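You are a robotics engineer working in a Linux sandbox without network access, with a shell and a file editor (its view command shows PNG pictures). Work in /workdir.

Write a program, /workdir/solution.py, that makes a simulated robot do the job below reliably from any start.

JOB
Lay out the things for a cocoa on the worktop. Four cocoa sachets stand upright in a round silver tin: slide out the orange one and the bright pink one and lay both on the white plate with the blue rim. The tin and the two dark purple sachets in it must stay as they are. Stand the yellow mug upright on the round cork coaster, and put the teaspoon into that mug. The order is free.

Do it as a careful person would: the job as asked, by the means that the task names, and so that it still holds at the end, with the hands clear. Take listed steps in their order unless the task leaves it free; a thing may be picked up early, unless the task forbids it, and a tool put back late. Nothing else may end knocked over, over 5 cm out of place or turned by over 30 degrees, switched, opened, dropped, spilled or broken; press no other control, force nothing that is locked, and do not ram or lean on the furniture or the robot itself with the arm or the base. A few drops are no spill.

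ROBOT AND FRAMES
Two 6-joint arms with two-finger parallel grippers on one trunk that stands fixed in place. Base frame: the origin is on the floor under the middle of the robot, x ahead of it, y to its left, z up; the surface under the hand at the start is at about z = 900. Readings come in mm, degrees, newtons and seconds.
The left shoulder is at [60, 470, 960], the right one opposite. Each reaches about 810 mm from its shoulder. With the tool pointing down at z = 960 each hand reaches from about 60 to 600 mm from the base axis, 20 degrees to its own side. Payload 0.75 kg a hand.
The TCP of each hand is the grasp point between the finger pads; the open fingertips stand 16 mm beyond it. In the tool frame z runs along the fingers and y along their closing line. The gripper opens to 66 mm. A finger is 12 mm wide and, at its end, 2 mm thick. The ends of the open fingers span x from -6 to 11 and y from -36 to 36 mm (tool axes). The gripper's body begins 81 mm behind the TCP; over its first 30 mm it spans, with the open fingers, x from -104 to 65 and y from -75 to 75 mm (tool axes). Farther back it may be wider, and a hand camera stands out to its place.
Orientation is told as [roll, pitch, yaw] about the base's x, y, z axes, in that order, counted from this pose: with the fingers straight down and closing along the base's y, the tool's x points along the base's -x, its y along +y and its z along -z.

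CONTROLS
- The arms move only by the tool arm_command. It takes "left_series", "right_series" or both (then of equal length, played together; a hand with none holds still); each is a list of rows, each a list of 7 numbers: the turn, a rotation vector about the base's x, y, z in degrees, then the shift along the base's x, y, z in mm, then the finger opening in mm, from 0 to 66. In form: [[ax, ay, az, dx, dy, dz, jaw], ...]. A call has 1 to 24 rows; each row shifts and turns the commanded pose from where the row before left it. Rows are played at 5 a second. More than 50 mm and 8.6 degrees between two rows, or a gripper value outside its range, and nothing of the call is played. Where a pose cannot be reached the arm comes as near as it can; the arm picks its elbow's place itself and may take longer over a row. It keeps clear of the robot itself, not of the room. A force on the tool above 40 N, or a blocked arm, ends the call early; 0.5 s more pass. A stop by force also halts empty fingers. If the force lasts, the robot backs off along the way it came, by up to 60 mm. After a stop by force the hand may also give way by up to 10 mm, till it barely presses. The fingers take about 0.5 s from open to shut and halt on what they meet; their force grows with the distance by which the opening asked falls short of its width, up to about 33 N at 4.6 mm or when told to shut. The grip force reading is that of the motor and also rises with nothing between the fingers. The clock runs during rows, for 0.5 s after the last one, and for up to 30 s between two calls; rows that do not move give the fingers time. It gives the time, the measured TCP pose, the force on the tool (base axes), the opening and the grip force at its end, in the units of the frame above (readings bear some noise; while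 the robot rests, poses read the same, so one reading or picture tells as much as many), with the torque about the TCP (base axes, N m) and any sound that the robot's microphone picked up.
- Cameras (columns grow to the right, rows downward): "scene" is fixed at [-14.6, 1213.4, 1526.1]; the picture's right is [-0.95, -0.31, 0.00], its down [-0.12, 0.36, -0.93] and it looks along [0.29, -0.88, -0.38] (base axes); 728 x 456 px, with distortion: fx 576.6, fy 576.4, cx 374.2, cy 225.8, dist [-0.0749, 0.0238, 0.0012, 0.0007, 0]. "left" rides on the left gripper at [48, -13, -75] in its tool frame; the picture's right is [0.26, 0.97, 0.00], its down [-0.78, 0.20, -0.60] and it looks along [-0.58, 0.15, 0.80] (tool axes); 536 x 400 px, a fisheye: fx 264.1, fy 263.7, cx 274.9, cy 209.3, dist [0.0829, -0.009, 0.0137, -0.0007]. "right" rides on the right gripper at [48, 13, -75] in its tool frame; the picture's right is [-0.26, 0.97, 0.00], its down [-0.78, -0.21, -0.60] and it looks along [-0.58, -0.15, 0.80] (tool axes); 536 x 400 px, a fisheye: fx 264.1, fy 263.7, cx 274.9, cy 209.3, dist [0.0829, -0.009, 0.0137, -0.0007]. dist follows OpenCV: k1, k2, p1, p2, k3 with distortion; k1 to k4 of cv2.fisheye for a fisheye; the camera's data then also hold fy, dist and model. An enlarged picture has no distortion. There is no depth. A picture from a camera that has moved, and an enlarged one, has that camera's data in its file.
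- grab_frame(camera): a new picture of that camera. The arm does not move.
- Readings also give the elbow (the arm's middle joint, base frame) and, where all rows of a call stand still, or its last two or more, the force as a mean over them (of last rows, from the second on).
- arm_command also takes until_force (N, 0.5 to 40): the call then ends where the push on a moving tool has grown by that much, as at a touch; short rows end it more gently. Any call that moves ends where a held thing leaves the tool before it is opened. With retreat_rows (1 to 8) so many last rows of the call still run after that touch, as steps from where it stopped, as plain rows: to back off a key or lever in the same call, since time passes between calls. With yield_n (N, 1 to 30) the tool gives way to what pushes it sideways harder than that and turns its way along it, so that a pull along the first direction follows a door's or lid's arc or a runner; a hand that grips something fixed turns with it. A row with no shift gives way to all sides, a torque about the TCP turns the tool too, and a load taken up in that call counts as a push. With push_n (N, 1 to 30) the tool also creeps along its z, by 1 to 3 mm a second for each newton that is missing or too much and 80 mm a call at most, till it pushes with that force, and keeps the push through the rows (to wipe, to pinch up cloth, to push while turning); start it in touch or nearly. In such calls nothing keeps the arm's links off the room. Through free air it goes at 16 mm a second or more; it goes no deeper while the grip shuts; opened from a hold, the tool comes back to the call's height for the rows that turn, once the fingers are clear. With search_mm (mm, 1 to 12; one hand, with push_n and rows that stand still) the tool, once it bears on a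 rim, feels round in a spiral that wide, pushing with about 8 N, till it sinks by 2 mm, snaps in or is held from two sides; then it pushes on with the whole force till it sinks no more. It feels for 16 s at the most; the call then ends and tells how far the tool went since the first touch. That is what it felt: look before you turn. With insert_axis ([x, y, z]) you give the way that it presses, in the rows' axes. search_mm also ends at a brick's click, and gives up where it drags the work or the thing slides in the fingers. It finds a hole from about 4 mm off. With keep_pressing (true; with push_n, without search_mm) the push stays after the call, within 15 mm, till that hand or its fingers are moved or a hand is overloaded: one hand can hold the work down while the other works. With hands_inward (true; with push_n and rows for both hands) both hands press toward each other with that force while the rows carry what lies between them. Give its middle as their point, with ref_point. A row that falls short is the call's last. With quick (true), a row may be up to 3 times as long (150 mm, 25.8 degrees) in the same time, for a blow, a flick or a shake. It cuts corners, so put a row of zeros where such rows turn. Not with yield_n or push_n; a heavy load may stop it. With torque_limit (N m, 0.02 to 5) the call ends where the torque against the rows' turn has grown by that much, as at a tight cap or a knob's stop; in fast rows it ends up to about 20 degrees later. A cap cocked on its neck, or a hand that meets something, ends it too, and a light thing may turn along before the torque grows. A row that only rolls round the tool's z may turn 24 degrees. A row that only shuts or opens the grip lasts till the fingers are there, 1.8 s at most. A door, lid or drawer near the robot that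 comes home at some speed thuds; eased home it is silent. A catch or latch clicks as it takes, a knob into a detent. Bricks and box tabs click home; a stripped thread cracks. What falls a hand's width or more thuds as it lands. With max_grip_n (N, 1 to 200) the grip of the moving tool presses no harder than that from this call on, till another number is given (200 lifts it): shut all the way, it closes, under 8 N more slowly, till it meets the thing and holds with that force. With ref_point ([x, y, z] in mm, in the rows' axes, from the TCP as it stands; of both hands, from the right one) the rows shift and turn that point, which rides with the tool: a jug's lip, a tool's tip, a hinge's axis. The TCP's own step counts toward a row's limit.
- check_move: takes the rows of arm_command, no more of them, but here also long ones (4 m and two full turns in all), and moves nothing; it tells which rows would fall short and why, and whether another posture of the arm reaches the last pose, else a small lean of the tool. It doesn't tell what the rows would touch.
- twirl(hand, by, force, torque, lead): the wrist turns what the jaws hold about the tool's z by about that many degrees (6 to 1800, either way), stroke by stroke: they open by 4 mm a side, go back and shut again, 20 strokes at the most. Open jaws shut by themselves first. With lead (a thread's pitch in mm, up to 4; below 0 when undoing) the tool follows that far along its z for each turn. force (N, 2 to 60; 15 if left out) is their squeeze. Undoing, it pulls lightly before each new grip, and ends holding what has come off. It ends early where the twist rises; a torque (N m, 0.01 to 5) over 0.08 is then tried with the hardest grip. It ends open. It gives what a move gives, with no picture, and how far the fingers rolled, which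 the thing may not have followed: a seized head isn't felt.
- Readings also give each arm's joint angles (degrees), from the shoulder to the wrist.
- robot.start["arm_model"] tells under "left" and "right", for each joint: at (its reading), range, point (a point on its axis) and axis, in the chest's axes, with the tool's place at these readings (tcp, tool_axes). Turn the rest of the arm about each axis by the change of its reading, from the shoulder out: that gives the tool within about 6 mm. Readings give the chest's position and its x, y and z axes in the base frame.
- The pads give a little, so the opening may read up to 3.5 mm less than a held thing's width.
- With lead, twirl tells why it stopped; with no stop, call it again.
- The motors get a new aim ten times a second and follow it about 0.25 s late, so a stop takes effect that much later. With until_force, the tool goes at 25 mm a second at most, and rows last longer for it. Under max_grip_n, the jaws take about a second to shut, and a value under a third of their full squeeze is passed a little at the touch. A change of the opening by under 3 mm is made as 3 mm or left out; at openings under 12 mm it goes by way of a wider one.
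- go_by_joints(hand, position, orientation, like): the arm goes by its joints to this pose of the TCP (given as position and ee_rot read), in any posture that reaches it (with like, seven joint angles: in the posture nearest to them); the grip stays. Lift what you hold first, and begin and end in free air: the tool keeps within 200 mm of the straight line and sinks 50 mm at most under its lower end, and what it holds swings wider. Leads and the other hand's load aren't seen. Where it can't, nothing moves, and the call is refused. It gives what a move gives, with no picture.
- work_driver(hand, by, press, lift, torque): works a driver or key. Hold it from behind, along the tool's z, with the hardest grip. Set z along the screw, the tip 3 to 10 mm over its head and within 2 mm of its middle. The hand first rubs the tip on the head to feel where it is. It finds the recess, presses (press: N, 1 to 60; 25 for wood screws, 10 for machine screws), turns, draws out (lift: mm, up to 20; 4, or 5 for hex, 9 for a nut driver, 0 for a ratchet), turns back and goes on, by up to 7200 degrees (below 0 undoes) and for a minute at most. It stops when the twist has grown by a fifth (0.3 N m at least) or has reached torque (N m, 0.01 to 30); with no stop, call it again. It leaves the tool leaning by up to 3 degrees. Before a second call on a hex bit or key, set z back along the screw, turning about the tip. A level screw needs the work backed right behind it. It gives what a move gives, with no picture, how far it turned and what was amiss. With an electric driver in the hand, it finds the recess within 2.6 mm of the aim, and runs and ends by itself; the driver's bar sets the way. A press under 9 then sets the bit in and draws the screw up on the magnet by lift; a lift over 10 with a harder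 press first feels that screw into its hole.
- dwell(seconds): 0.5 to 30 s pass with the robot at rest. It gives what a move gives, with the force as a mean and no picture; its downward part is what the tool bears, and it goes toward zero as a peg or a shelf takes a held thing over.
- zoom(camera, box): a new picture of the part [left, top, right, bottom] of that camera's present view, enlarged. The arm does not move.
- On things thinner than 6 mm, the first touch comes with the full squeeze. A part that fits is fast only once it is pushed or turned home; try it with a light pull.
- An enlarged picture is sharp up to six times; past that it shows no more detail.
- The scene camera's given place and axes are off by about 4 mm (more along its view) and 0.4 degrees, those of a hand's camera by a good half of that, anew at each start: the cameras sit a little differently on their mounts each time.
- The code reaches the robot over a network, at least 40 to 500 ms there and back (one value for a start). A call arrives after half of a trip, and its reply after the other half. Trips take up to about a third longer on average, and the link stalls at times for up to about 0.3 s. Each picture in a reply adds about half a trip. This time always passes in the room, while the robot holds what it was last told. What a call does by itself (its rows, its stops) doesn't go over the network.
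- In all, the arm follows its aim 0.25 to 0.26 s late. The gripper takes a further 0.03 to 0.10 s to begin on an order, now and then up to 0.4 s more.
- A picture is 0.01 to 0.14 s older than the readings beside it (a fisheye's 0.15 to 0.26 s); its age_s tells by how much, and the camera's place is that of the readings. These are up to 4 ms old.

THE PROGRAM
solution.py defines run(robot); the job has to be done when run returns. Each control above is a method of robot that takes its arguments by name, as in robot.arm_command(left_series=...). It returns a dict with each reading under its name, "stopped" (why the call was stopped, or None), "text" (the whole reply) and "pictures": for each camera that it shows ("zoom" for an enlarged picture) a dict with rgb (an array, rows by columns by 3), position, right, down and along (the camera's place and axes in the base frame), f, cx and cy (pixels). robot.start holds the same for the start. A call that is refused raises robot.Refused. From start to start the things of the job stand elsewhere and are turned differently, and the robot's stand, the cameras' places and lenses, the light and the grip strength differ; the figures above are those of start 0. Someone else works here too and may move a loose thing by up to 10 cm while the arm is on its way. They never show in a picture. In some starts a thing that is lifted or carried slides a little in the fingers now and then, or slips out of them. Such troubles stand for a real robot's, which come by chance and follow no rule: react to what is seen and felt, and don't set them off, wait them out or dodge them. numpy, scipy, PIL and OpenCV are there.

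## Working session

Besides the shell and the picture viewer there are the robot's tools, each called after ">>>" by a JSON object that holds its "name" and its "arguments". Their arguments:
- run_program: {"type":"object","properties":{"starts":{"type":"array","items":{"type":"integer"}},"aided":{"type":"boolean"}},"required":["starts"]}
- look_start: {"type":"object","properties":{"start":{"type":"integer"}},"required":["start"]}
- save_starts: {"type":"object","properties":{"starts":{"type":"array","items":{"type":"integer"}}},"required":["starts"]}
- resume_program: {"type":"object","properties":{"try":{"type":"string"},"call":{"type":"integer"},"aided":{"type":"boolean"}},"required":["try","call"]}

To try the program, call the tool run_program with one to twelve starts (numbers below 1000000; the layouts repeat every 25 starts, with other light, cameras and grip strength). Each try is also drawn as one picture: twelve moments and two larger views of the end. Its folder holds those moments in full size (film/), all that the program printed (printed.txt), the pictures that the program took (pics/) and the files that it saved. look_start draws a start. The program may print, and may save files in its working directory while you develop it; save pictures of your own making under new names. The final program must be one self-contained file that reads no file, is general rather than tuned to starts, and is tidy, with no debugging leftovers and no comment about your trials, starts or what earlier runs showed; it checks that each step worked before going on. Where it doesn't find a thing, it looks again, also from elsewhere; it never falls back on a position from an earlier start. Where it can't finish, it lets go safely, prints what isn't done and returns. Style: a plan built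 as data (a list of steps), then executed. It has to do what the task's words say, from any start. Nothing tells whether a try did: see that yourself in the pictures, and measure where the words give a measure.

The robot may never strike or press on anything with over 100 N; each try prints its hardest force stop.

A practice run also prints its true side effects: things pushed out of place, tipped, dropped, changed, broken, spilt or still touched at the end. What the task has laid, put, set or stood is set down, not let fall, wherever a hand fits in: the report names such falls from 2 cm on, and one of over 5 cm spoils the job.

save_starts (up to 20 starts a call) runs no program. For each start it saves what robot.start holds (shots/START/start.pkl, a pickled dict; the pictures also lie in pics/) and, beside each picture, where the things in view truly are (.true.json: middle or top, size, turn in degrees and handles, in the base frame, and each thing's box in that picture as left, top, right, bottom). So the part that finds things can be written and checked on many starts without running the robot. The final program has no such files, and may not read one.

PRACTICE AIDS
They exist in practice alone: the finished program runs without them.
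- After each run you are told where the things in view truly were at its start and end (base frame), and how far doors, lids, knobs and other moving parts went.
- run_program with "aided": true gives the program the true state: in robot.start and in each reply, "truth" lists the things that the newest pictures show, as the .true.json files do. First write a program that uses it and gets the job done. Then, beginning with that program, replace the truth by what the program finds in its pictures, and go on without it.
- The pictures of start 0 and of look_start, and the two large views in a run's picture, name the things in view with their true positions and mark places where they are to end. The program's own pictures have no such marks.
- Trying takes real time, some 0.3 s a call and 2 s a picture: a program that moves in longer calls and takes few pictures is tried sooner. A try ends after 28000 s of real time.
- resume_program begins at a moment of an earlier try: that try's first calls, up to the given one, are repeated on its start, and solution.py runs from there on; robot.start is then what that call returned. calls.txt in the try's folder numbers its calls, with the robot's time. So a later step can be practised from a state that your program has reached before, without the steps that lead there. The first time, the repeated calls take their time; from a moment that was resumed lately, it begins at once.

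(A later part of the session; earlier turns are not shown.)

```bash
cd /workdir; cat src/b_sight.py; cat build.sh; cat ed.py
```

```text
# ---------------------------------------------------------------------------------------- pictures

def hue_near(hue, middle, width, fringe):
    return ramp(np.abs((hue - middle + 180) % 360 - 180), width + fringe, width)


CUES = {    # how much a pixel looks like something, from its hue, saturation and value
    "cork": lambda h, s, v: hue_near(h, 33, 8, 5) * ramp(s, 0.08, 0.36) * ramp(s, 0.85, 0.75) * ramp(v, 0.4, 0.55),
    "blue": lambda h, s, v: hue_near(h, 205, 20, 15) * ramp(s, 0.05, 0.4) * ramp(v, 0.25, 0.4),
    "yellow": lambda h, s, v: hue_near(h, 53, 12, 6) * ramp(s, 0.14, 0.42) * ramp(v, 0.2, 0.35),
    "orange": lambda h, s, v: hue_near(h, 32, 14, 6) * ramp(s, 0.44, 0.64) * ramp(v, 0.35, 0.75),
    "pink": lambda h, s, v: hue_near(h, 319, 17, 7) * ramp(s, 0.1, 0.28) * ramp(v, 0.35, 0.75),
    "purple": lambda h, s, v: hue_near(h, 280, 14, 8) * ramp(s, 0.25, 0.5) * ramp(v, 0.22, 0.5),
    "not yellow": lambda h, s, v: 1 - CUES["yellow"](h, s, v),
    "contents": lambda h, s, v: np.maximum(ramp(v, 0.6, 0.25), hue_near(h, 330, 65, 5) * ramp(s, 0.25, 0.6)),
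    "pale": lambda h, s, v: ramp(v * (1 - s), 0.3, 0.5),
    "dark": lambda h, s, v: ramp(v, 0.62, 0.45),
    "warmth": lambda h, s, v: hue_near(h, 45, 25, 20) * s * v,
    "light": lambda h, s, v: np.minimum(v, 1),
    "shade": lambda h, s, v: np.log(v * (1 - s / 2) + 0.15),
}


class Sight:
    """One picture of a hand's camera, with the worktop taken as white."""

    def __init__(self, arm, picture):
        self.arm, self.joints, self.opening, self.lens = arm, arm.joints, arm.opening, picture
        self.camera = arm.camera_at(self.joints)
        rgb = cv2.GaussianBlur(picture["rgb"].astype(np.float32), (0, 0), 0.7)
        pixels = rgb[::4, ::4].reshape(-1, 3)
        peak = pixels.max(1)
        grey = (pixels.min(1) > 0.78 * peak) & (peak > 0.55 * np.percentile(peak, 95)) & (peak < 252)
        self.rgb = rgb / (np.median(pixels[grey], 0) if grey.sum() > 50 else np.float32(200))
        self.hsv = cv2.split(cv2.cvtColor(self.rgb, cv2.COLOR_RGB2HSV))
        self.cues, self.seen = {"open": self.unhidden()}, {}

    def unhidden(self):
        """1 where the picture shows the room, 0 on the fingers and at the border."""
        fingers = sum(self.silhouette(self.camera @ inverse(self.arm.mount), points)
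                      for points in finger_points(self.opening)).clip(0, 1)
        dark = np.uint8(self.hsv[2] < 0.5)
        hidden = cv2.dilate(cv2.dilate(fingers, np.ones((21, 21))) & dark, np.ones((7, 7)))
        return np.pad(np.float32(1 - hidden[3:-3, 3:-3]), 3)

    def silhouette(self, pose, points):
        """1 where the picture shows the convex body that these points span."""
        outline = cv2.convexHull(self.pixels(self.local(place(pose, points))).astype(np.int32))
        return cv2.fillConvexPoly(np.zeros(self.rgb.shape[:2], np.uint8), outline, 1)

    def pixels(self, local):
        lens = self.lens
        off_axis = np.hypot(local[..., 0], local[..., 1]) + 1e-9
        angle = np.minimum(np.arctan2(off_axis, local[..., 2]), 1.6)
        k1, k2, k3, k4 = lens["dist"]
        square = angle * angle
        scale = angle * (1 + square * (k1 + square * (k2 + square * (k3 + square * k4)))) / off_axis
        return np.float32(local[..., :2] * scale[..., None] * (lens["f"], lens["fy"]) + (lens["cx"], lens["cy"]))

    def local(self, points):
        return (points - origin(self.camera)) @ self.camera[:3, :3]

    def cue(self, name):
        if name not in self.cues:
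            self.cues[name] = np.float32(CUES[name](*self.hsv))
        return self.cues[name]

    def sample(self, points, *names):
        """The named cues where the picture shows these points of the room."""
        pixels = self.pixels(self.local(points)).reshape(-1, points.shape[-2], 2)
        return [np.concatenate([cv2.remap(self.cue(name), part, None, cv2.INTER_LINEAR)
                                for part in np.split(pixels, range(30000, len(pixels), 30000))]
                               ).reshape(points.shape[:-1]) for name in names]


# The three edges of a fingertip that its camera sees: a point, their direction, and outward from it.
FINGER_EDGES = (((-1.7, 0, 16.2), (-9, 2.5, -25), (-1, -0.5, 0)),
                ((0.3, 0, 16.2), (5.5, 0, 0), (0, -1, 0)),
                ((7.7, 2.9, 16.2), (5.2, 10.2, -25), (1, 0, 1)))


def find_mount(arm, sights):
    """Shift the camera on its mount till the fingertips are where the pictures show them."""
    def score(steps, blur):
        total, eye = 0, origin(arm.mount) + steps[:, None]
        for sight in sights:
            for side in ([1, -1, 1], [1, 1, 1]):
                for start, run, outward in np.multiply(FINGER_EDGES, side):
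                    rays = start + [0, side[1] * sight.opening / 2, 0] + np.linspace(0.1, 1, 8)[:, None] * run - eye
                    normal = unit(np.cross(run, rays))
                    normal *= blur * np.sign(normal @ outward)[..., None]
                    outer, inner = (cv2.remap(sight.cue("light"), sight.pixels(points @ arm.mount[:3, :3]), None,
                                              cv2.INTER_LINEAR) for points in (rays + normal, rays - normal))
                    total = total + (outer - inner).sum(1)
        return total

    for blur, spread in ((1.5, 2.5), (0.35, 0.9)):
        arm.mount[:3, 3] += climb(partial(score, blur=blur), [spread] * 3, rounds=8)


# A ring: its cue, whether that lies inside (+1) or outside (-1) of it, its radius and height, the widest
# angle from above at which it can be measured, and a second cue that has to show inside it: its name,
# from what share of the radius on, and how strongly.
Ring = namedtuple("Ring", "cue side radius height slant proof")
RINGS = {
    "mug": Ring("yellow", -1, 32.4, 87, 48, ("not yellow", 0.5, 0.4)),
    "coaster": Ring("cork", 1, 49.5, 3, 55, ("not yellow", 0.9, 0.4)),
    "plate": Ring("blue", -1, 84.3, 15, 55, ("pale", 0.3, 0.2)),
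    "tin": Ring("contents", 1, 38.8, 115, 50, ("purple", 0.3, 0.08)),
}


def steepest_drop(profiles):
    """Along each row: where the values fall fastest, and by how much they fall there."""
    slope = -ndimage.gaussian_filter1d(profiles, 2, axis=1, order=1, mode="nearest")
    row, last = np.arange(len(profiles)), profiles.shape[1] - 1
    at = np.clip(slope.argmax(1), 1, last - 1)
    before, peak, after = (slope[row, at + k] for k in (-1, 0, 1))
    finer = np.clip(0.5 * (before - after) / np.minimum(before - 2 * peak + after, -1e-9), -1, 1)
    drop = profiles[row, np.maximum(at - 6, 0)] - profiles[row, np.minimum(at + 6, last)]
    return at + finer, np.where((at > 2) & (at < last - 2), drop, 0)


def ring_guesses(sight, ring, height):
    """The likeliest middles of a ring, by a Hough transform of the picture laid flat at its height."""
    plane = lattice(np.arange(170, 640, 2.5), np.arange(-480, 640, 2.5), [height])[:, :, 0]
    cue, visible = sight.sample(plane, ring.cue, "open")
    cue = cv2.dilate(cue, np.ones((3, 3))) * visible
    reach = int(ring.radius / 2.5) + 8
    inward = ring.side * (ring.radius - 2.5 * np.hypot(*np.mgrid[-reach:reach + 1, -reach:reach + 1]))
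    on, off = (np.exp(-0.5 * ((inward - middle) / 2.5) ** 2) for middle in (3, -9))
    votes = cv2.filter2D(cue, -1, on / on.sum() - off / off.sum(), borderType=cv2.BORDER_CONSTANT)
    votes[unit(origin(sight.camera) - plane)[..., 2] < np.cos(np.radians(ring.slant))] = 0
    for _ in range(3):
        if votes.max() < 0.2:
            return
        middle = plane.reshape(-1, 3)[votes.argmax()]
        votes[length(plane - middle) < 25] = 0
        yield middle


def trace_ring(sight, ring, middle):
    """The middle of the ring near this one, and the points on its edge that agree with a slight ellipse."""
    spokes = circle(96)
    x, y = spokes[:, 0], spokes[:, 1]
    basis, stiffness = np.c_[np.ones(96), x, y, x * x - y * y, 2 * x * y], np.diag([0.01, 0.01, 0.01, 0.5, 0.5])
    radius = np.full(96, ring.radius)
    for width in (8, 4):
        offsets = np.linspace(-width, width, 41) * ring.side
        cue, visible = sight.sample(middle + (radius[:, None] + offsets)[..., None] * spokes[:, None], ring.cue, "open")
        at, drop = steepest_drop(cue)
        found, good = radius + np.interp(at, np.arange(41), offsets), (drop > 0.35) & (visible.min(1) > 0.5)
        weight = good * 1.0
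        for _ in range(8):
            shape = np.linalg.solve(basis.T * weight @ basis + stiffness, basis.T * weight @ (found - ring.radius))
            radius = ring.radius + basis @ shape
            weight = good / (1 + ((found - radius) / 0.7) ** 2)
    good &= (np.abs(found - radius) < 1.2) & (np.abs(shape[[0, 3, 4]]).max() < 0.13 * ring.radius)
    return middle + [shape[1], shape[2], 0], (middle + found[:, None] * spokes)[good]


def find_ring(sight, ring):
    """The middle of a ring and points on it, or None."""
    best, height = None, WORKTOP + ring.height
    if origin(sight.camera)[2] < height + 45:
        return None
    cue, core, least = ring.proof
    for guess in ring_guesses(sight, ring, height):
        middle, points = trace_ring(sight, ring, guess)
        inner = middle + (points - middle)[:, None] * np.linspace(core, 0.95, 8)[:, None]
        if len(points) > (36 if best is None else len(best[1])) and sight.sample(inner, cue)[0].mean() > least:
            best = middle, points
    return best


def ring_has_left(sight, ring, middle, tolerance):
    """Whether the picture shows enough of a ring's place to tell that the ring is not there."""
    steps = tolerance * np.arange(-6, 7)
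    middles = middle + lattice(steps, steps, [0]).reshape(-1, 1, 1, 3)
    radii = ring.radius + ring.side * np.linspace(-tolerance, tolerance, 11)
    cue, visible = sight.sample(middles + circle(48)[:, None] * radii[:, None], ring.cue, "open")
    shown = visible.min(-1) > 0.5
    edge = ramp((np.maximum.accumulate(cue, -1) - cue).max(-1), 0.08, 0.3)
    share, here = (edge * shown).sum(1) / np.maximum(shown.sum(1), 10), len(middles) // 2
    return shown[here].sum() >= 10 and share[here] < max(0.35, 0.75 * share.max())


def find_front_edge(sight):
    """Points on the worktop's front edge: a thin brown line with the pale top behind it."""
    plane = lattice(np.arange(200, 330), np.arange(-330, 620, 10), [WORKTOP])[:, :, 0].swapaxes(0, 1)
    sight.cues["blueness"] = ramp(sight.rgb[..., 2], 0.35, 0.85)
    sight.cues["brownness"] = sight.rgb[..., 0] - sight.rgb[..., 2]
    pale, brown, visible = sight.sample(plane, "blueness", "brownness", "open")
    slope = ndimage.gaussian_filter1d(pale, 1.5, axis=1, order=1)
    peaks = ((slope == ndimage.maximum_filter1d(slope, 3)) & (slope > 0.08)
             & (ndimage.maximum_filter1d(brown, 6, origin=1) > 0.12)
             & (ndimage.minimum_filter1d(visible, 11, mode="constant") > 0.5)
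             & (unit(origin(sight.camera) - plane)[..., 2] > 0.5))
    before, peak, after = (np.roll(slope, k, 1)[peaks] for k in (1, 0, -1))
    points = plane[peaks]
    points[:, 0] += 0.5 * (before - after) / np.minimum(before - 2 * peak + after, -1e-9)
    if len(points) < 12:
        return None
    skew, anchor = combinations(np.arange(-0.12, 0.12, 0.005), np.arange(len(points)))
    offset = points - points[anchor.astype(int), None]
    on_line = np.abs(offset[..., 0] - skew[:, None] * offset[..., 1]) < 1.2
    points = points[on_line[on_line.sum(1).argmax()]]
    return points if len(points) >= 12 else None


# --------------------------------------------------------------------------------------- landmarks

Landmark = namedtuple("Landmark", "kind place")     # place: [x, y, z], kept up to date in place
Tracing = namedtuple("Tracing", "sight landmark rays")


class Atlas:
    """Adjusts the landmarks' places and the arms' errors together, so that all pictures agree."""

    def __init__(self, arms):
        self.arms, self.tracings = arms, []
        self.front = Landmark("front", np.array([260.0, 0.0, WORKTOP]))     # its x, and its skew in mm a metre
        self.landmarks = [self.front]

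    def trace(self, sight, landmark, points):
        picks = np.unique(np.linspace(0, len(points) - 1, 20).astype(int))
        self.tracings.append(Tracing(sight, landmark, unit(sight.local(points[picks]))))

    def take_in(self, sight, edge, rings):
        """Add the front edge and the rings of one picture. Gives the landmarks that they belong to."""
        seen = {kind: Landmark(kind, middle) for kind, (middle, _) in rings.items()}
        for kind, (_, points) in rings.items():
            self.trace(sight, seen[kind], points)
        if edge is not None:
            self.trace(sight, self.front, edge)
        known = list(self.landmarks)
        self.landmarks += seen.values()
        doubt = self.adjust()
        for kind, new in list(seen.items()):
            twins = [(self.mismatch(doubt, old, new), number) for number, old in enumerate(known)
                     if old.kind == kind and old.place[2] == new.place[2]]
            if twins and min(twins)[0] < 3.5:
                seen[kind] = old = known[min(twins)[1]]
                self.tracings = [t._replace(landmark=old) if t.landmark is new else t for t in self.tracings]
        self.landmarks = known + [mark for mark in seen.values() if all(mark is not old for old in known)]
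        self.adjust()
        return seen

    def number(self, landmark):
        return next(number for number, other in enumerate(self.landmarks) if other is landmark)

    def mismatch(self, doubt, one, other):
        """By how many standard deviations two landmarks differ in place."""
        picker = np.kron(np.eye(len(self.landmarks))[[self.number(one)]]
                         - np.eye(len(self.landmarks))[[self.number(other)]], np.eye(2))
        offset = (one.place - other.place)[:2]
        return np.sqrt(offset @ np.linalg.solve(picker @ doubt @ picker.T + 1.2 ** 2 * np.eye(2), offset))

    def adjust(self):
        """Least squares over all tracings. Gives the covariance of the landmarks' places."""
        count = 2 * len(self.landmarks)
        if not self.tracings:
            return np.eye(count)
        owner = np.repeat(np.arange(len(self.tracings)), [len(t.rays) for t in self.tracings])
        rays = np.concatenate([t.rays for t in self.tracings])
        joints = np.array([t.sight.joints for t in self.tracings])
        by_first = np.array([t.sight.arm is self.arms[0] for t in self.tracings])[:, None, None]
        mark = np.array([self.number(t.landmark) for t in self.tracings])[owner]
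        radius = np.array([RINGS[m.kind].radius if m.kind in RINGS else 0 for m in self.landmarks])[mark]
        height = np.array([m.place[2] for m in self.landmarks])[mark]
        places = np.concatenate([m.place[:2] for m in self.landmarks])
        prior = np.r_[260, 0, places[2:], np.zeros(30)]
        spread = np.r_[40, 4, np.full(count - 2, 200), Arm.ERROR_SPREAD, Arm.ERROR_SPREAD]

        def misfit(values):
            self.arms[0].error, self.arms[1].error = np.split(values[count:].copy(), 2)
            camera = np.where(by_first, *(arm.camera_at(joints) for arm in self.arms))[owner]
            ray = np.einsum("nij,nj->ni", camera[:, :3, :3], rays)
            reach = (height - camera[:, 2, 3]) / ray[:, 2]
            hit = camera[:, :2, 3] + reach[:, None] * ray[:, :2]
            offset = hit - values[:count].reshape(-1, 2)[mark]
            normal = np.where((mark == 0)[:, None], [1, 0], unit(offset))
            miss = np.where(mark == 0, offset[:, 0] - values[1] * hit[:, 1] / 1000, length(offset) - radius)
            pixels = 264 * miss / reach * ray[:, 2] / np.hypot((ray[:, :2] * normal).sum(1), ray[:, 2])
            softened = pixels / (1 + np.abs(pixels) / 1.5) ** 0.5
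            return np.r_[softened / 0.8, (values - prior) / spread]

        fit = optimize.least_squares(misfit, np.r_[places, self.arms[0].error, self.arms[1].error],
                                     x_scale=np.minimum(spread, 5), ftol=1e-4, max_nfev=15)
        self.arms[0].error, self.arms[1].error = np.split(fit.x[count:], 2)
        for landmark, values in zip(self.landmarks, fit.x[:count].reshape(-1, 2)):
            landmark.place[:2] = values
        return inverse(fit.jac.T @ fit.jac)[:count, :count]
#!/bin/bash
# build.sh final | dev | file.py
cd /workdir
case $1 in
 final) cat src/[a-z]_*.py > solution.py;;
 dev) cat src/[a-z]_*.py devtail.py devhooks.py > solution.py;;
 *) cat src/[a-y]_*.py $1 devtail.py > solution.py;;
esac
python3 -c "import ast;ast.parse(open('solution.py').read())" && wc -l solution.py
def sub(f,a,b,n=1):
    s=open(f).read(); assert s.count(a)>=1,(f,a); assert n==0 or s.count(a)==n,(f,a,s.count(a)); open(f,'w').write(s.replace(a,b))
def cut(f,a,b,new):
    s=open(f).read(); i=s.index(a); j=s.index(b,i) if b else len(s); open(f,'w').write(s[:i]+new+s[j:])
A,B,C,D,E,F,Z=['/workdir/src/'+n+'.py' for n in 'a_core b_sight c_find d_room e_plan f_job z_run'.split()]
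```

```bash
cd /workdir; cat src/c_find.py src/d_room.py
```

```text
# ----------------------------------------------------------------------- sachets, spoon and handle

def sachet_length(name):
    return SACHET_LENGTH[name.split()[0]]


def is_standing(sachet):
    return sachet[2, 2] > 0.7


def sachet_points(name):
    return lattice((-12, 12), (-5, 5), np.linspace(0, -sachet_length(name), 8)).reshape(-1, 3)


def sachet_edges(extent, rounding):
    """Samples on the edges of a sachet's top part: points, the way to the next, and the two faces."""
    half = np.array([SACHET_WIDTH, SACHET_THICKNESS, extent]) / 2
    core, axes, samples = half - rounding, np.eye(3), []
    for axis, count in enumerate((6, 3, 12)):
        run = axes[axis] * 2 * core[axis] / count
        for one, other in zip(*combinations((-1, 1), (-1, 1))):
            faces = one * axes[axis - 1], other * axes[axis - 2]
            middle = core * sum(faces) - half * axes[2]
            if sum(faces)[2] >= 0 or extent > 100:
                samples += [(middle + (k - (count - 1) / 2) * run, run, *faces) for k in range(count)]
    return np.swapaxes(samples, 0, 1)


def sachet_match(name, extent, poses, sights, blur, rounding=2.0):
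    """For how many mm the outline of a sachet's top part follows the edge of its colour."""
    points, run, one, other = sachet_edges(extent, rounding)
    colour, total = name.split()[0], 0
    for sight in sights:
        rays = unit(points - origin(inverse(poses) @ sight.camera)[:, None])
        across = np.cross(run, rays)
        on_outline = (rays * one).sum(-1) * (rays * other).sum(-1) < 0
        outward = unit(across) * np.sign((across * (one + other)).sum(-1))[..., None]
        (inner, _), (outer, visible) = (
            sight.sample(place(poses, points + outward * (rounding + side)), colour, "open") for side in (-blur, blur))
        total = total + (on_outline * length(across) * visible * (inner - outer)).sum(1)
        end, visible = sight.sample(place(poses, np.linspace([-9, 0, -1], [9, 0, -1], 5)), colour, "open")
        total = total - 25 * (visible * ramp(end, 0.6, 0.2)).mean(1)
    return total / len(sights)


def fit_sachet(name, extent, pose, sights, spread, strain):
    """The pose near this one that matches the pictures best, and how well it does."""
    for blur, scale in ((2.2, 1.0), (0.9, 0.4)):
        def score(steps):
            poses = pose @ nudge(steps)
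            return sachet_match(name, extent, poses, sights, blur) - strain(poses)
        pose = pose @ nudge(climb(score, scale * np.array(spread), rounds=9, count=160))
    return pose, sachet_match(name, extent, pose[None], sights, 1.8)[0]


def find_standing(name, tin, sights, taken=()):
    """The sachet of this colour among those standing in the tin, or None."""
    size, extent = sachet_length(name), 30
    x, y, heading = combinations(np.arange(-36, 37, 3), np.arange(-36, 37, 3), range(0, 180, 20))
    upright = (shift(tin[0] + x, tin[1] + y, TIN_FLOOR + size) @ rz(heading))[np.hypot(x, y) < 38]
    bearing, lean, skew, heading = combinations(range(0, 360, 8), (10, 19, 28), (-20, 0, 20), range(0, 180, 45))
    on_rim = (shift(*tin) @ rz(bearing) @ shift(TIN_RADIUS - 9) @ rz(skew) @ ry(lean) @ rz(heading)
              @ shift(z=size - (TIN_TOP - TIN_FLOOR) / np.cos(np.radians(lean))))
    poses = np.concatenate([upright, on_rim])
    for other in taken:
        poses = poses[length(origin(poses) - origin(other)) > 20]

    def strain(poses):
        foot = origin(poses @ shift(z=-size))
        lean = np.minimum(length(poses[:, :2, 2]), 0.15)
        return (((foot[:, 2] - TIN_FLOOR) / (3.0 if "purple" in name else 0.7)) ** 2 + 30 * lean
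                + np.maximum(length(foot[:, :2] - tin[:2]) - 34, 0) ** 2)

    pose = poses[(sachet_match(name, extent, poses, sights, 2.5) - strain(poses)).argmax()]
    pose, match = fit_sachet(name, extent, pose, sights, (2.5, 2.5, 2, 4, 4, 12), strain)
    return pose if match > 12 else None


def find_lying(name, sight, room):
    """The sachet of this colour lying on the worktop or the plate, or None."""
    plane = lattice(np.arange(room.front, room.back + 60, 2), np.arange(-450, 620, 2), [WORKTOP + 14])[:, :, 0]
    cue, visible = sight.sample(plane, name, "open")
    coloured = (cue * visible > 0.35) & room.in_view(sight, plane)
    labels, count = ndimage.label(ndimage.binary_closing(coloured, iterations=3))
    if not count:
        return None
    patch = plane[labels == np.bincount(labels.ravel())[1:].argmax() + 1]
    if len(patch) < 200:
        return None
    middle, along = patch.mean(0), np.linalg.eigh(np.cov(patch[:, :2].T))[1][:, 1]
    size = sachet_length(name)
    ends = np.array([middle + side * size / 2 * np.r_[along, 0] for side in (-1, 1)])
    found = []
    for roll, half in ((90, SACHET_THICKNESS / 2), (0, SACHET_WIDTH / 2)):
        def strain(poses):
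            spine = place(poses, np.linspace(0, -size, 8)[:, None] * [0, 0, 1])
            rest = (spine[..., 2] - room.ground(spine)).min(1) - half
            return (rest / 2.5) ** 2 + 150 * poses[:, 2, 0 if roll else 1] ** 2
        pose = (shift(middle[0], middle[1], room.ground(ends).mean() + half) @ rz(angle_of(along[1], along[0]))
                @ ry(90) @ rz(roll) @ shift(z=size / 2))
        found.append(fit_sachet(name, size, pose, [sight], (4, 4, 8, 2.5, 2.5, 3), strain))
    pose, match = max(found, key=lambda each: each[1])
    return pose if match > 70 else None


def spoon_outline():
    """Points on the outline of a spoon whose handle ends at the origin, and the outward directions."""
    x, side = combinations(np.linspace(3, 90, 26), (-1, 1))
    bowl = circle(30)[np.r_[0:14, 17:30]]
    points = np.r_[np.c_[x, side * spoon_width(x) / 2, np.full(52, 2)],
                   [[0, y, 2] for y in (-4, 0, 4)],
                   bowl * [20, 13.6, 0] + [114, 0, 7]]
    return points, unit(np.r_[np.c_[0.05 + 0 * x, side, 0 * x], [[-1, 0, 0]] * 3, bowl * [13.6, 20, 0]])


def spoon_width(from_end):
    return 14.6 - 0.098 * from_end


def spoon_match(poses, sight, blur):
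    """How much of a spoon's outline in these poses lies on steps or lines of brightness (0 to 1)."""
    points, outward = spoon_outline()
    (inner, _), (middle, _), (outer, visible) = (
        sight.sample(place(poses, points + side * outward), "shade", "open") for side in (-blur, 0, blur))
    contrast = np.abs(inner - outer) + np.abs(middle - (inner + outer) / 2)
    return (visible * contrast / (contrast + 0.12) + (1 - visible) * 0.3).mean(-1)


def fit_spoon(pose, sight):
    """The place near this one where a lying spoon matches the picture best."""
    def moved(steps):
        return pose @ shift(70) @ nudge(steps) @ shift(-70)

    for blur, spread in ((2.0, 2.0), (1.0, 0.8)):
        pose = moved(climb(lambda steps: spoon_match(moved(steps), sight, blur),
                           spread * np.array([1, 1, 0, 0, 0, 1]), rounds=9))
    return pose


def spoon_has_left(sight, pose):
    found = fit_spoon(pose, sight)
    along, aside, _ = origin(inverse(pose) @ found @ shift(30)) - [30, 0, 0]
    return abs(along) > 7 or abs(aside) > 4 or spoon_match(found[None], sight, 1.2)[0] < 0.42


def find_spoon(sight, room):
    """The spoon lying on the worktop, or None."""
    cell, reach = 1.5, 54
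    xs, ys = np.arange(room.front - 20, room.back + 30, cell), np.arange(-330, 480, cell)
    plane = lattice(xs, ys, [WORKTOP + 4])[:, :, 0]
    shade, pale, visible = sight.sample(plane, "shade", "pale", "open")
    usable = ((visible > 0.9) & room.in_view(sight, plane) & (plane[..., 0] > room.front + 2)
              & (room.ground(plane) == WORKTOP) & (room.gap(plane, ("spoon", "handle", "back")) > 0))
    along_x, along_y = np.gradient(shade)
    steepness = along_x ** 2 + along_y ** 2
    edges = [cv2.GaussianBlur(np.float32(usable * part / (steepness + 0.025 ** 2)), (0, 0), 0.9)
             for part in (along_x ** 2 - along_y ** 2, 2 * along_x * along_y)]
    calm = np.where(usable, pale * ramp(cv2.blur(steepness, (3, 3)), 0.05 ** 2, 0.02 ** 2), 0.6)
    edges, calm = np.pad(edges, ((0, 0), (reach, reach), (reach, reach))), np.pad(np.float32(calm), reach)
    points, outward = spoon_outline()
    in_bowl, on_left = points[:, 0] > 92, points[:, 1] > 0
    points = points - [SPOON_LENGTH / 2, 0, 0]

    def gather(image, offsets, weights):
        return sum(np.float32(weight / len(offsets)) * image[i:i + len(plane), j:j + plane.shape[1]]
                   for (i, j, _), weight in zip(np.rint(offsets / cell).astype(int) + reach, weights))

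    best, pose = 0.0, None
    for heading in range(0, 360, 3):
        outline, around = place(rz(heading), points), place(rz(heading), (points + 9 * outward)[::3])
        doubled = np.radians(2 * (angle_of(outward[:, 1], outward[:, 0]) + heading))
        parts = [np.maximum(gather(edges[0], outline[part], np.cos(doubled[part]))
                            + gather(edges[1], outline[part], np.sin(doubled[part])), 0)
                 for part in (in_bowl & on_left, in_bowl & ~on_left, ~in_bowl & on_left, ~in_bowl & ~on_left)]
        votes = np.sqrt(np.sqrt(np.prod(parts, 0))) * gather(calm, around, np.ones(len(around))) ** 2
        if votes.max() > best:
            best, (x, y, _) = votes.max(), plane.reshape(-1, 3)[votes.argmax()]
            pose = shift(x, y, WORKTOP) @ rz(heading) @ shift(-SPOON_LENGTH / 2)
    if best < 0.18:
        return None
    pose = fit_spoon(pose, sight)
    return pose if best + spoon_match(pose[None], sight, 1.2)[0] / 3 > 0.39 else None


def find_spoon_in(mug, sight):
    """The spoon leaning in the mug, or None. From above its handle is a plain strip across the rim."""
    bearing, skew = combinations(range(0, 360, 2), range(-40, 41, 10))
    crossings = shift(*mug) @ rz(bearing) @ shift(MUG_WALL / 2 - MUG_RADIUS) @ rz(skew)
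    strips = place(crossings, lattice(np.linspace(-8, 10, 13), (-9, -2, 0, 2, 9), [0]).reshape(-1, 3))
    light, warmth, visible = np.reshape(sight.sample(strips, "light", "warmth", "open"), (3, -1, 13, 5))
    variation = np.abs(np.diff(light, 2, 1)).sum(1) / 2 + np.ptp(warmth, axis=1)
    plainness = 1 - variation[:, 1:4].mean(1) / (variation[:, [0, 4]].min(1) + 0.02)
    plainness[visible.min((1, 2)) < 0.5] = 0
    return crossings[plainness.argmax()] @ shift(5) @ ry(65) @ shift(-40) if plainness.max() > 0.7 else None


def find_handle(mug, sights):
    """The heading of the mug's handle, or None."""
    headings = np.arange(0, 360, 3)
    loop = np.array([(46, -16), (55, -17), (64, -21), (70, -30), (72, -40), (68, -52), (58, -62)])
    total, seen = 0, 0
    for sight in sights:
        (on, visible), (left, _), (right, _) = (
            sight.sample(mug + place(rz(headings), np.insert(loop, 1, side, 1)), "yellow", "open")
            for side in (0, -11, 11))
        total, seen = total + (visible * (on - (left + right) / 2)).sum(1), seen + visible.sum(1)
    share = ndimage.gaussian_filter1d(total / (seen + 2), 1, mode="wrap")
    return float(headings[share.argmax()]) if share.max() > 0.2 else None


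def sachet_has_left(sight, name, pose):
    """Whether the picture shows something else where the sachet's top part should be."""
    extent, least = (16, 0.6) if is_standing(pose) else (sachet_length(name), 0.25)
    cue, visible = sight.sample(place(pose, lattice((-6, 0, 6), [0], np.linspace(-3, 3 - extent, 8)).reshape(-1, 3)),
                                name, "open")
    return visible.sum() > 8 and ((cue > 0.2) * visible).sum() < least * visible.sum()


def find_fryer_handle(sights):
    """The place under the air fryer's dark upright grip, which juts out over the worktop, or None."""
    places = lattice(np.arange(400, 510, 5), np.arange(-300, 560, 5), [WORKTOP]).reshape(-1, 1, 3)
    bar = lattice([0], (-6, 6), np.linspace(45, 115, 5)).reshape(-1, 3)
    shares = []
    for offset in ((0, 0, 0), (-36, 0, 0), (-12, 36, 0), (-12, -36, 0)):
        dark, visible = np.stack([sight.sample(places + bar + offset, "dark", "open") for sight in sights], -1)
        shares.append(((dark * visible).sum((1, 2)) + 3) / (visible.sum((1, 2)) + 6))
    score = 2 * shares[0] - 1 - np.mean(shares[1:], 0)
    return places[score.argmax(), 0] if score.max() > 0.38 else None


# ---------------------------------------------------------------------------------------- the room

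def cylinder_gap(points, middle, radius, top):
    beside, above = length(points[..., :2] - middle[:2]) - radius, points[..., 2] - top
    return np.hypot(np.maximum(beside, 0), np.maximum(above, 0)) + np.minimum(np.maximum(beside, above), 0)


def box_gap(points, pose, low, high):
    local = (points - origin(pose)) @ pose[:3, :3]
    outside = np.maximum(np.asarray(low) - local, local - np.asarray(high))
    return length(np.maximum(outside, 0)) + np.minimum(outside.max(-1), 0)


class Room:
    """What is known of the things on the worktop, and how much room they leave to the hands."""

    def __init__(self, arms):
        self.arms, self.atlas = arms, Atlas(arms)
        self.sights, self.untouched = [], 0
        self.marks = {}         # the newest landmark of each round thing
        self.handle = None      # heading of the mug's handle
        self.sachets = {}       # poses of their top ends, z along them and x across their width
        self.spoon = None       # pose of the handle's end, x toward the bowl
        self.fryer = None       # the place under the air fryer's grip

    def at(self, kind):
        if kind not in self.marks:
            raise Trouble(f"the {kind} was not found")
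        return self.marks[kind].place.copy()

    def remove(self, name):
        """Note that a thing has been lifted."""
        self.marks.pop(name, None)
        self.sachets.pop(name, None)
        if name == "spoon":
            self.spoon = None

    def expect(self, name, pose):
        """Note where a thing left the hand, till a picture tells better."""
        if name == "mug":
            self.marks[name], self.handle = Landmark(name, origin(pose)), angle_of(pose[1, 0], pose[0, 0])
        elif name == "spoon":
            self.spoon = pose
        else:
            self.sachets[name] = pose

    def take_in(self, sight):
        """Learn what a picture tells of the round things and of the arm that took it."""
        rings = {}
        for kind, ring in RINGS.items():
            if found := find_ring(sight, ring):
                rings[kind] = found
            if found and kind == "mug":     # in the shade its colour is much like the cork's
                sight.cue("cork")[sight.silhouette(shift(*found[0]), cylinder(MUG_RADIUS, 70)) > 0] = 0
        coaster = rings["coaster"][0] if "coaster" in rings else self.at("coaster") if "coaster" in self.marks else None
        if "mug" in rings and coaster is not None and length((rings["mug"][0] - coaster)[:2]) < 55:
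            rings["mug"][0][2] += COASTER_HEIGHT
        sight.seen = self.atlas.take_in(sight, find_front_edge(sight), rings)
        self.marks.update(sight.seen)
        self.sights.append(sight)
        for each in self.sights:
            each.camera = each.arm.camera_at(each.joints)
        if "mug" in sight.seen:
            self.handle = find_handle(self.at("mug"), self.showing("mug"))

    def showing(self, kind):
        """The last pictures of a round thing in its present place."""
        return [sight for sight in self.sights[self.untouched:] if sight.seen.get(kind, 0) is self.marks.get(kind)][-3:]

    def touched(self):
        """Note that the pictures so far may no longer show things as they are."""
        self.untouched = len(self.sights)

    @property
    def front(self):
        return self.atlas.front.place[0]

    @property
    def back(self):
        return self.front + FREE_DEPTH

    def in_view(self, sight, points):
        """Whether the camera looks down on these points, with neither the tin nor the mug before them."""
        line = origin(sight.camera) - points
        free = unit(line)[..., 2] > 0.55
        for kind, radius, above in (("tin", TIN_RADIUS + 4, 32), ("mug", MUG_RADIUS + 4, 2)):
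            if kind in self.marks:
                offset, run = (self.at(kind) - points)[..., :2], line[..., :2]
                share = np.clip((offset * run).sum(-1) / (length(run) ** 2 + 1e-9),
                                0, (self.at(kind)[2] + above - points[..., 2]) / line[..., 2])
                free &= length(offset - share[..., None] * run) > radius
        return free

    def ground(self, points):
        """Height of the worktop, or of the plate, under these points."""
        if "plate" not in self.marks:
            return np.full(points.shape[:-1], WORKTOP)
        return WORKTOP + np.interp(length(points[..., :2] - self.at("plate")[:2]), *PLATE_PROFILE)

    def gap(self, points, ignore=()):
        """Distance from these points to the nearest thing that stands on the worktop."""
        depth, gaps = FREE_DEPTH, []
        if self.fryer is not None:
            depth = np.interp(points[..., 1] - self.fryer[1], *DEPTH_BESIDE_FRYER)
            gaps.append(box_gap(points, shift(*self.fryer), (-22, -22, 0), (150, 22, 148)))
        gaps.append(self.front + depth + 100 * ("back" in ignore) - points[..., 0])
        if "tin" in self.marks:
            gaps.append(cylinder_gap(points, self.at("tin"), TIN_RADIUS, TIN_TOP + 32 * ("tops" not in ignore)))
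        half = np.array([SACHET_WIDTH, SACHET_THICKNESS]) / 2
        gaps += [box_gap(points, pose, np.r_[-half, -sachet_length(name)], np.r_[half, 0])
                 for name, pose in self.sachets.items()
                 if name not in ignore and ("tops" in ignore or not is_standing(pose))]
        if "mug" in self.marks and "mug" not in ignore:
            gaps.append(cylinder_gap(points, self.at("mug"), MUG_RADIUS, self.at("mug")[2] + 1))
        if "mug" in self.marks and self.handle is not None and "handle" not in ignore:
            gaps.append(box_gap(points, shift(*self.at("mug")) @ rz(self.handle), (30, -8, -70), (MUG_HANDLE, 8, -10)))
        if self.spoon is not None and "spoon" not in ignore:
            gaps.append(box_gap(points, self.spoon, (0, -10, -3), (SPOON_LENGTH, 10, 6)))
        return np.min(gaps, 0)

    def robot_gap(self, arm, points):
        """Distance from these points to the trunk, the shoulders and the other arm, which waits at home."""
        other = next(each for each in self.arms if each is not arm)
        elbow, wrist, tool = map(origin, other.links(other.home))
        balls = [(middle, 110) for middle in np.linspace(tool, wrist, 5)[1:4]]
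        balls += [(middle, 50) for middle in np.linspace(wrist, elbow, 5)]
        return np.min([length(points - middle) - radius for middle, radius in balls]
                      + [cylinder_gap(points, np.zeros(3), 90, np.inf)]
                      + [cylinder_gap(points, origin(each.shoulder), 70, 1020) for each in self.arms], 0)

    def clearance(self, arm, joints, jaw, ignore=(), fine=False, load=NOTHING):
        """The room left round the arm in these postures. If fine, the fingers may come close to things."""
        tool = arm.tool_at(joints)
        fingers = finger_points(jaw).reshape(-1, 3)
        shape = np.concatenate([fingers, HAND_BODY, load])
        is_finger = np.arange(len(shape)) < len(fingers)
        points = place(tool, shape)
        floor = np.where(fine & is_finger & (shape[:, 2] > -5), np.inf, points[..., 2] - self.ground(points))
        room = np.minimum(self.gap(points, ignore), floor) * np.where(fine & is_finger, 4, 1)
        elbow, wrist = map(origin, arm.links(joints)[:2])
        forearm = np.moveaxis(np.linspace(wrist, elbow, 4), 0, -2)
        return np.min([room.min(-1), self.robot_gap(arm, points[..., ::3, :]).min(-1),
                       np.minimum(self.gap(forearm), forearm[..., 2] - WORKTOP).min(-1) - 45], 0)

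    def rate(self, arm, poses, jaw, ignore=(), fine=True, least=8.0, load=NOTHING):
        """The cost of each row of poses (way, stage, 4, 4): infinite if out of reach or cramped."""
        joints = arm.joints_for(poses)
        spare, stretch = arm.spare(joints).min(-1), np.maximum(STRETCHED - joints[..., 2].min(-1), 0)
        spare[np.ptp(joints, axis=-2).max(-1) > 200] = 0    # the wrist would have to pass through its stop
        cost = np.where(spare > 0, (np.maximum(14 - spare, 0) / 8) ** 2 + (stretch / 7) ** 2, np.inf)
        reachable = np.flatnonzero(spare > 0)
        for part in np.split(reachable, range(400, len(reachable), 400)) if len(reachable) else ():
            room = self.clearance(arm, joints[part], jaw, ignore, fine, load).min(-1)
            cost[part] += np.where(room > least, (np.maximum(least + 22 - room, 0) / 11) ** 2, np.inf)
        return cost

    def hazard(self, arm, joints):
        """How badly a held thing would fall from these postures: far, over the edge or among other things."""
        if not len(arm.load):
            return np.zeros(joints.shape[:-1])
        middle = place(arm.tool_at(joints), arm.load).mean(-2)
        free = np.minimum(self.gap(beneath(middle, 70)), middle[..., 0] - self.front)
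        return 3 * ramp(free, 50, -10) + (middle[..., 2] - WORKTOP) / 150

    def route(self, arm, goal):
        """Postures that lead the arm to the goal, clear of everything, by as short a way as can be."""
        def detours(joints):
            pose = arm.tool_at(joints)
            homeward = unit((origin(arm.shoulder) - origin(pose)) * [1, 1, 0])
            back, up = combinations((0, -50, 60, 130), (0, 50, 110, 190))
            postures = arm.joints_for(shift(*(back[:, None] * homeward + up[:, None] * [0, 0, 1]).T) @ pose)[1:]
            return np.concatenate([[joints], postures[(arm.spare(postures) > -5) & (postures[:, 2] > 45)]])

        def room_in(joints):
            return self.clearance(arm, joints, arm.opening if len(arm.load) else OPEN, load=arm.load)

        def way(start, end):
            return length((end - start) * [1, 1, 1, 0.5, 0.5, 0.3])

        def leg(start, end, count):
            """The cost of a leg. Near a cramped end of the route less room will do than elsewhere."""
            joints = np.linspace(*np.broadcast_arrays(start, end), count)
            room = room_in(joints)
            wanted = np.min([room_in(each) + 1.5 * way(each, joints) for each in (arm.joints, goal)], 0).clip(max=35)
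            cramped = np.maximum(np.minimum(wanted - 12, 10) - room, 0)
            lack = np.where(cramped > 14, np.inf, np.maximum(wanted - room, 0) + 30 * cramped).max(0)
            return way(start, end) * (1 + self.hazard(arm, joints).mean(0)) + (12 if len(arm.load) else 6) * lack

        first, last = detours(arm.joints), detours(goal)
        cost = leg(arm.joints, first, 8)[:, None] + leg(first[:, None], last, 24) + leg(last, goal, 8)
        i, j = np.unravel_index(cheapest(cost, f"move the {arm.name} arm"), cost.shape)
        return first[i], last[j], goal
```

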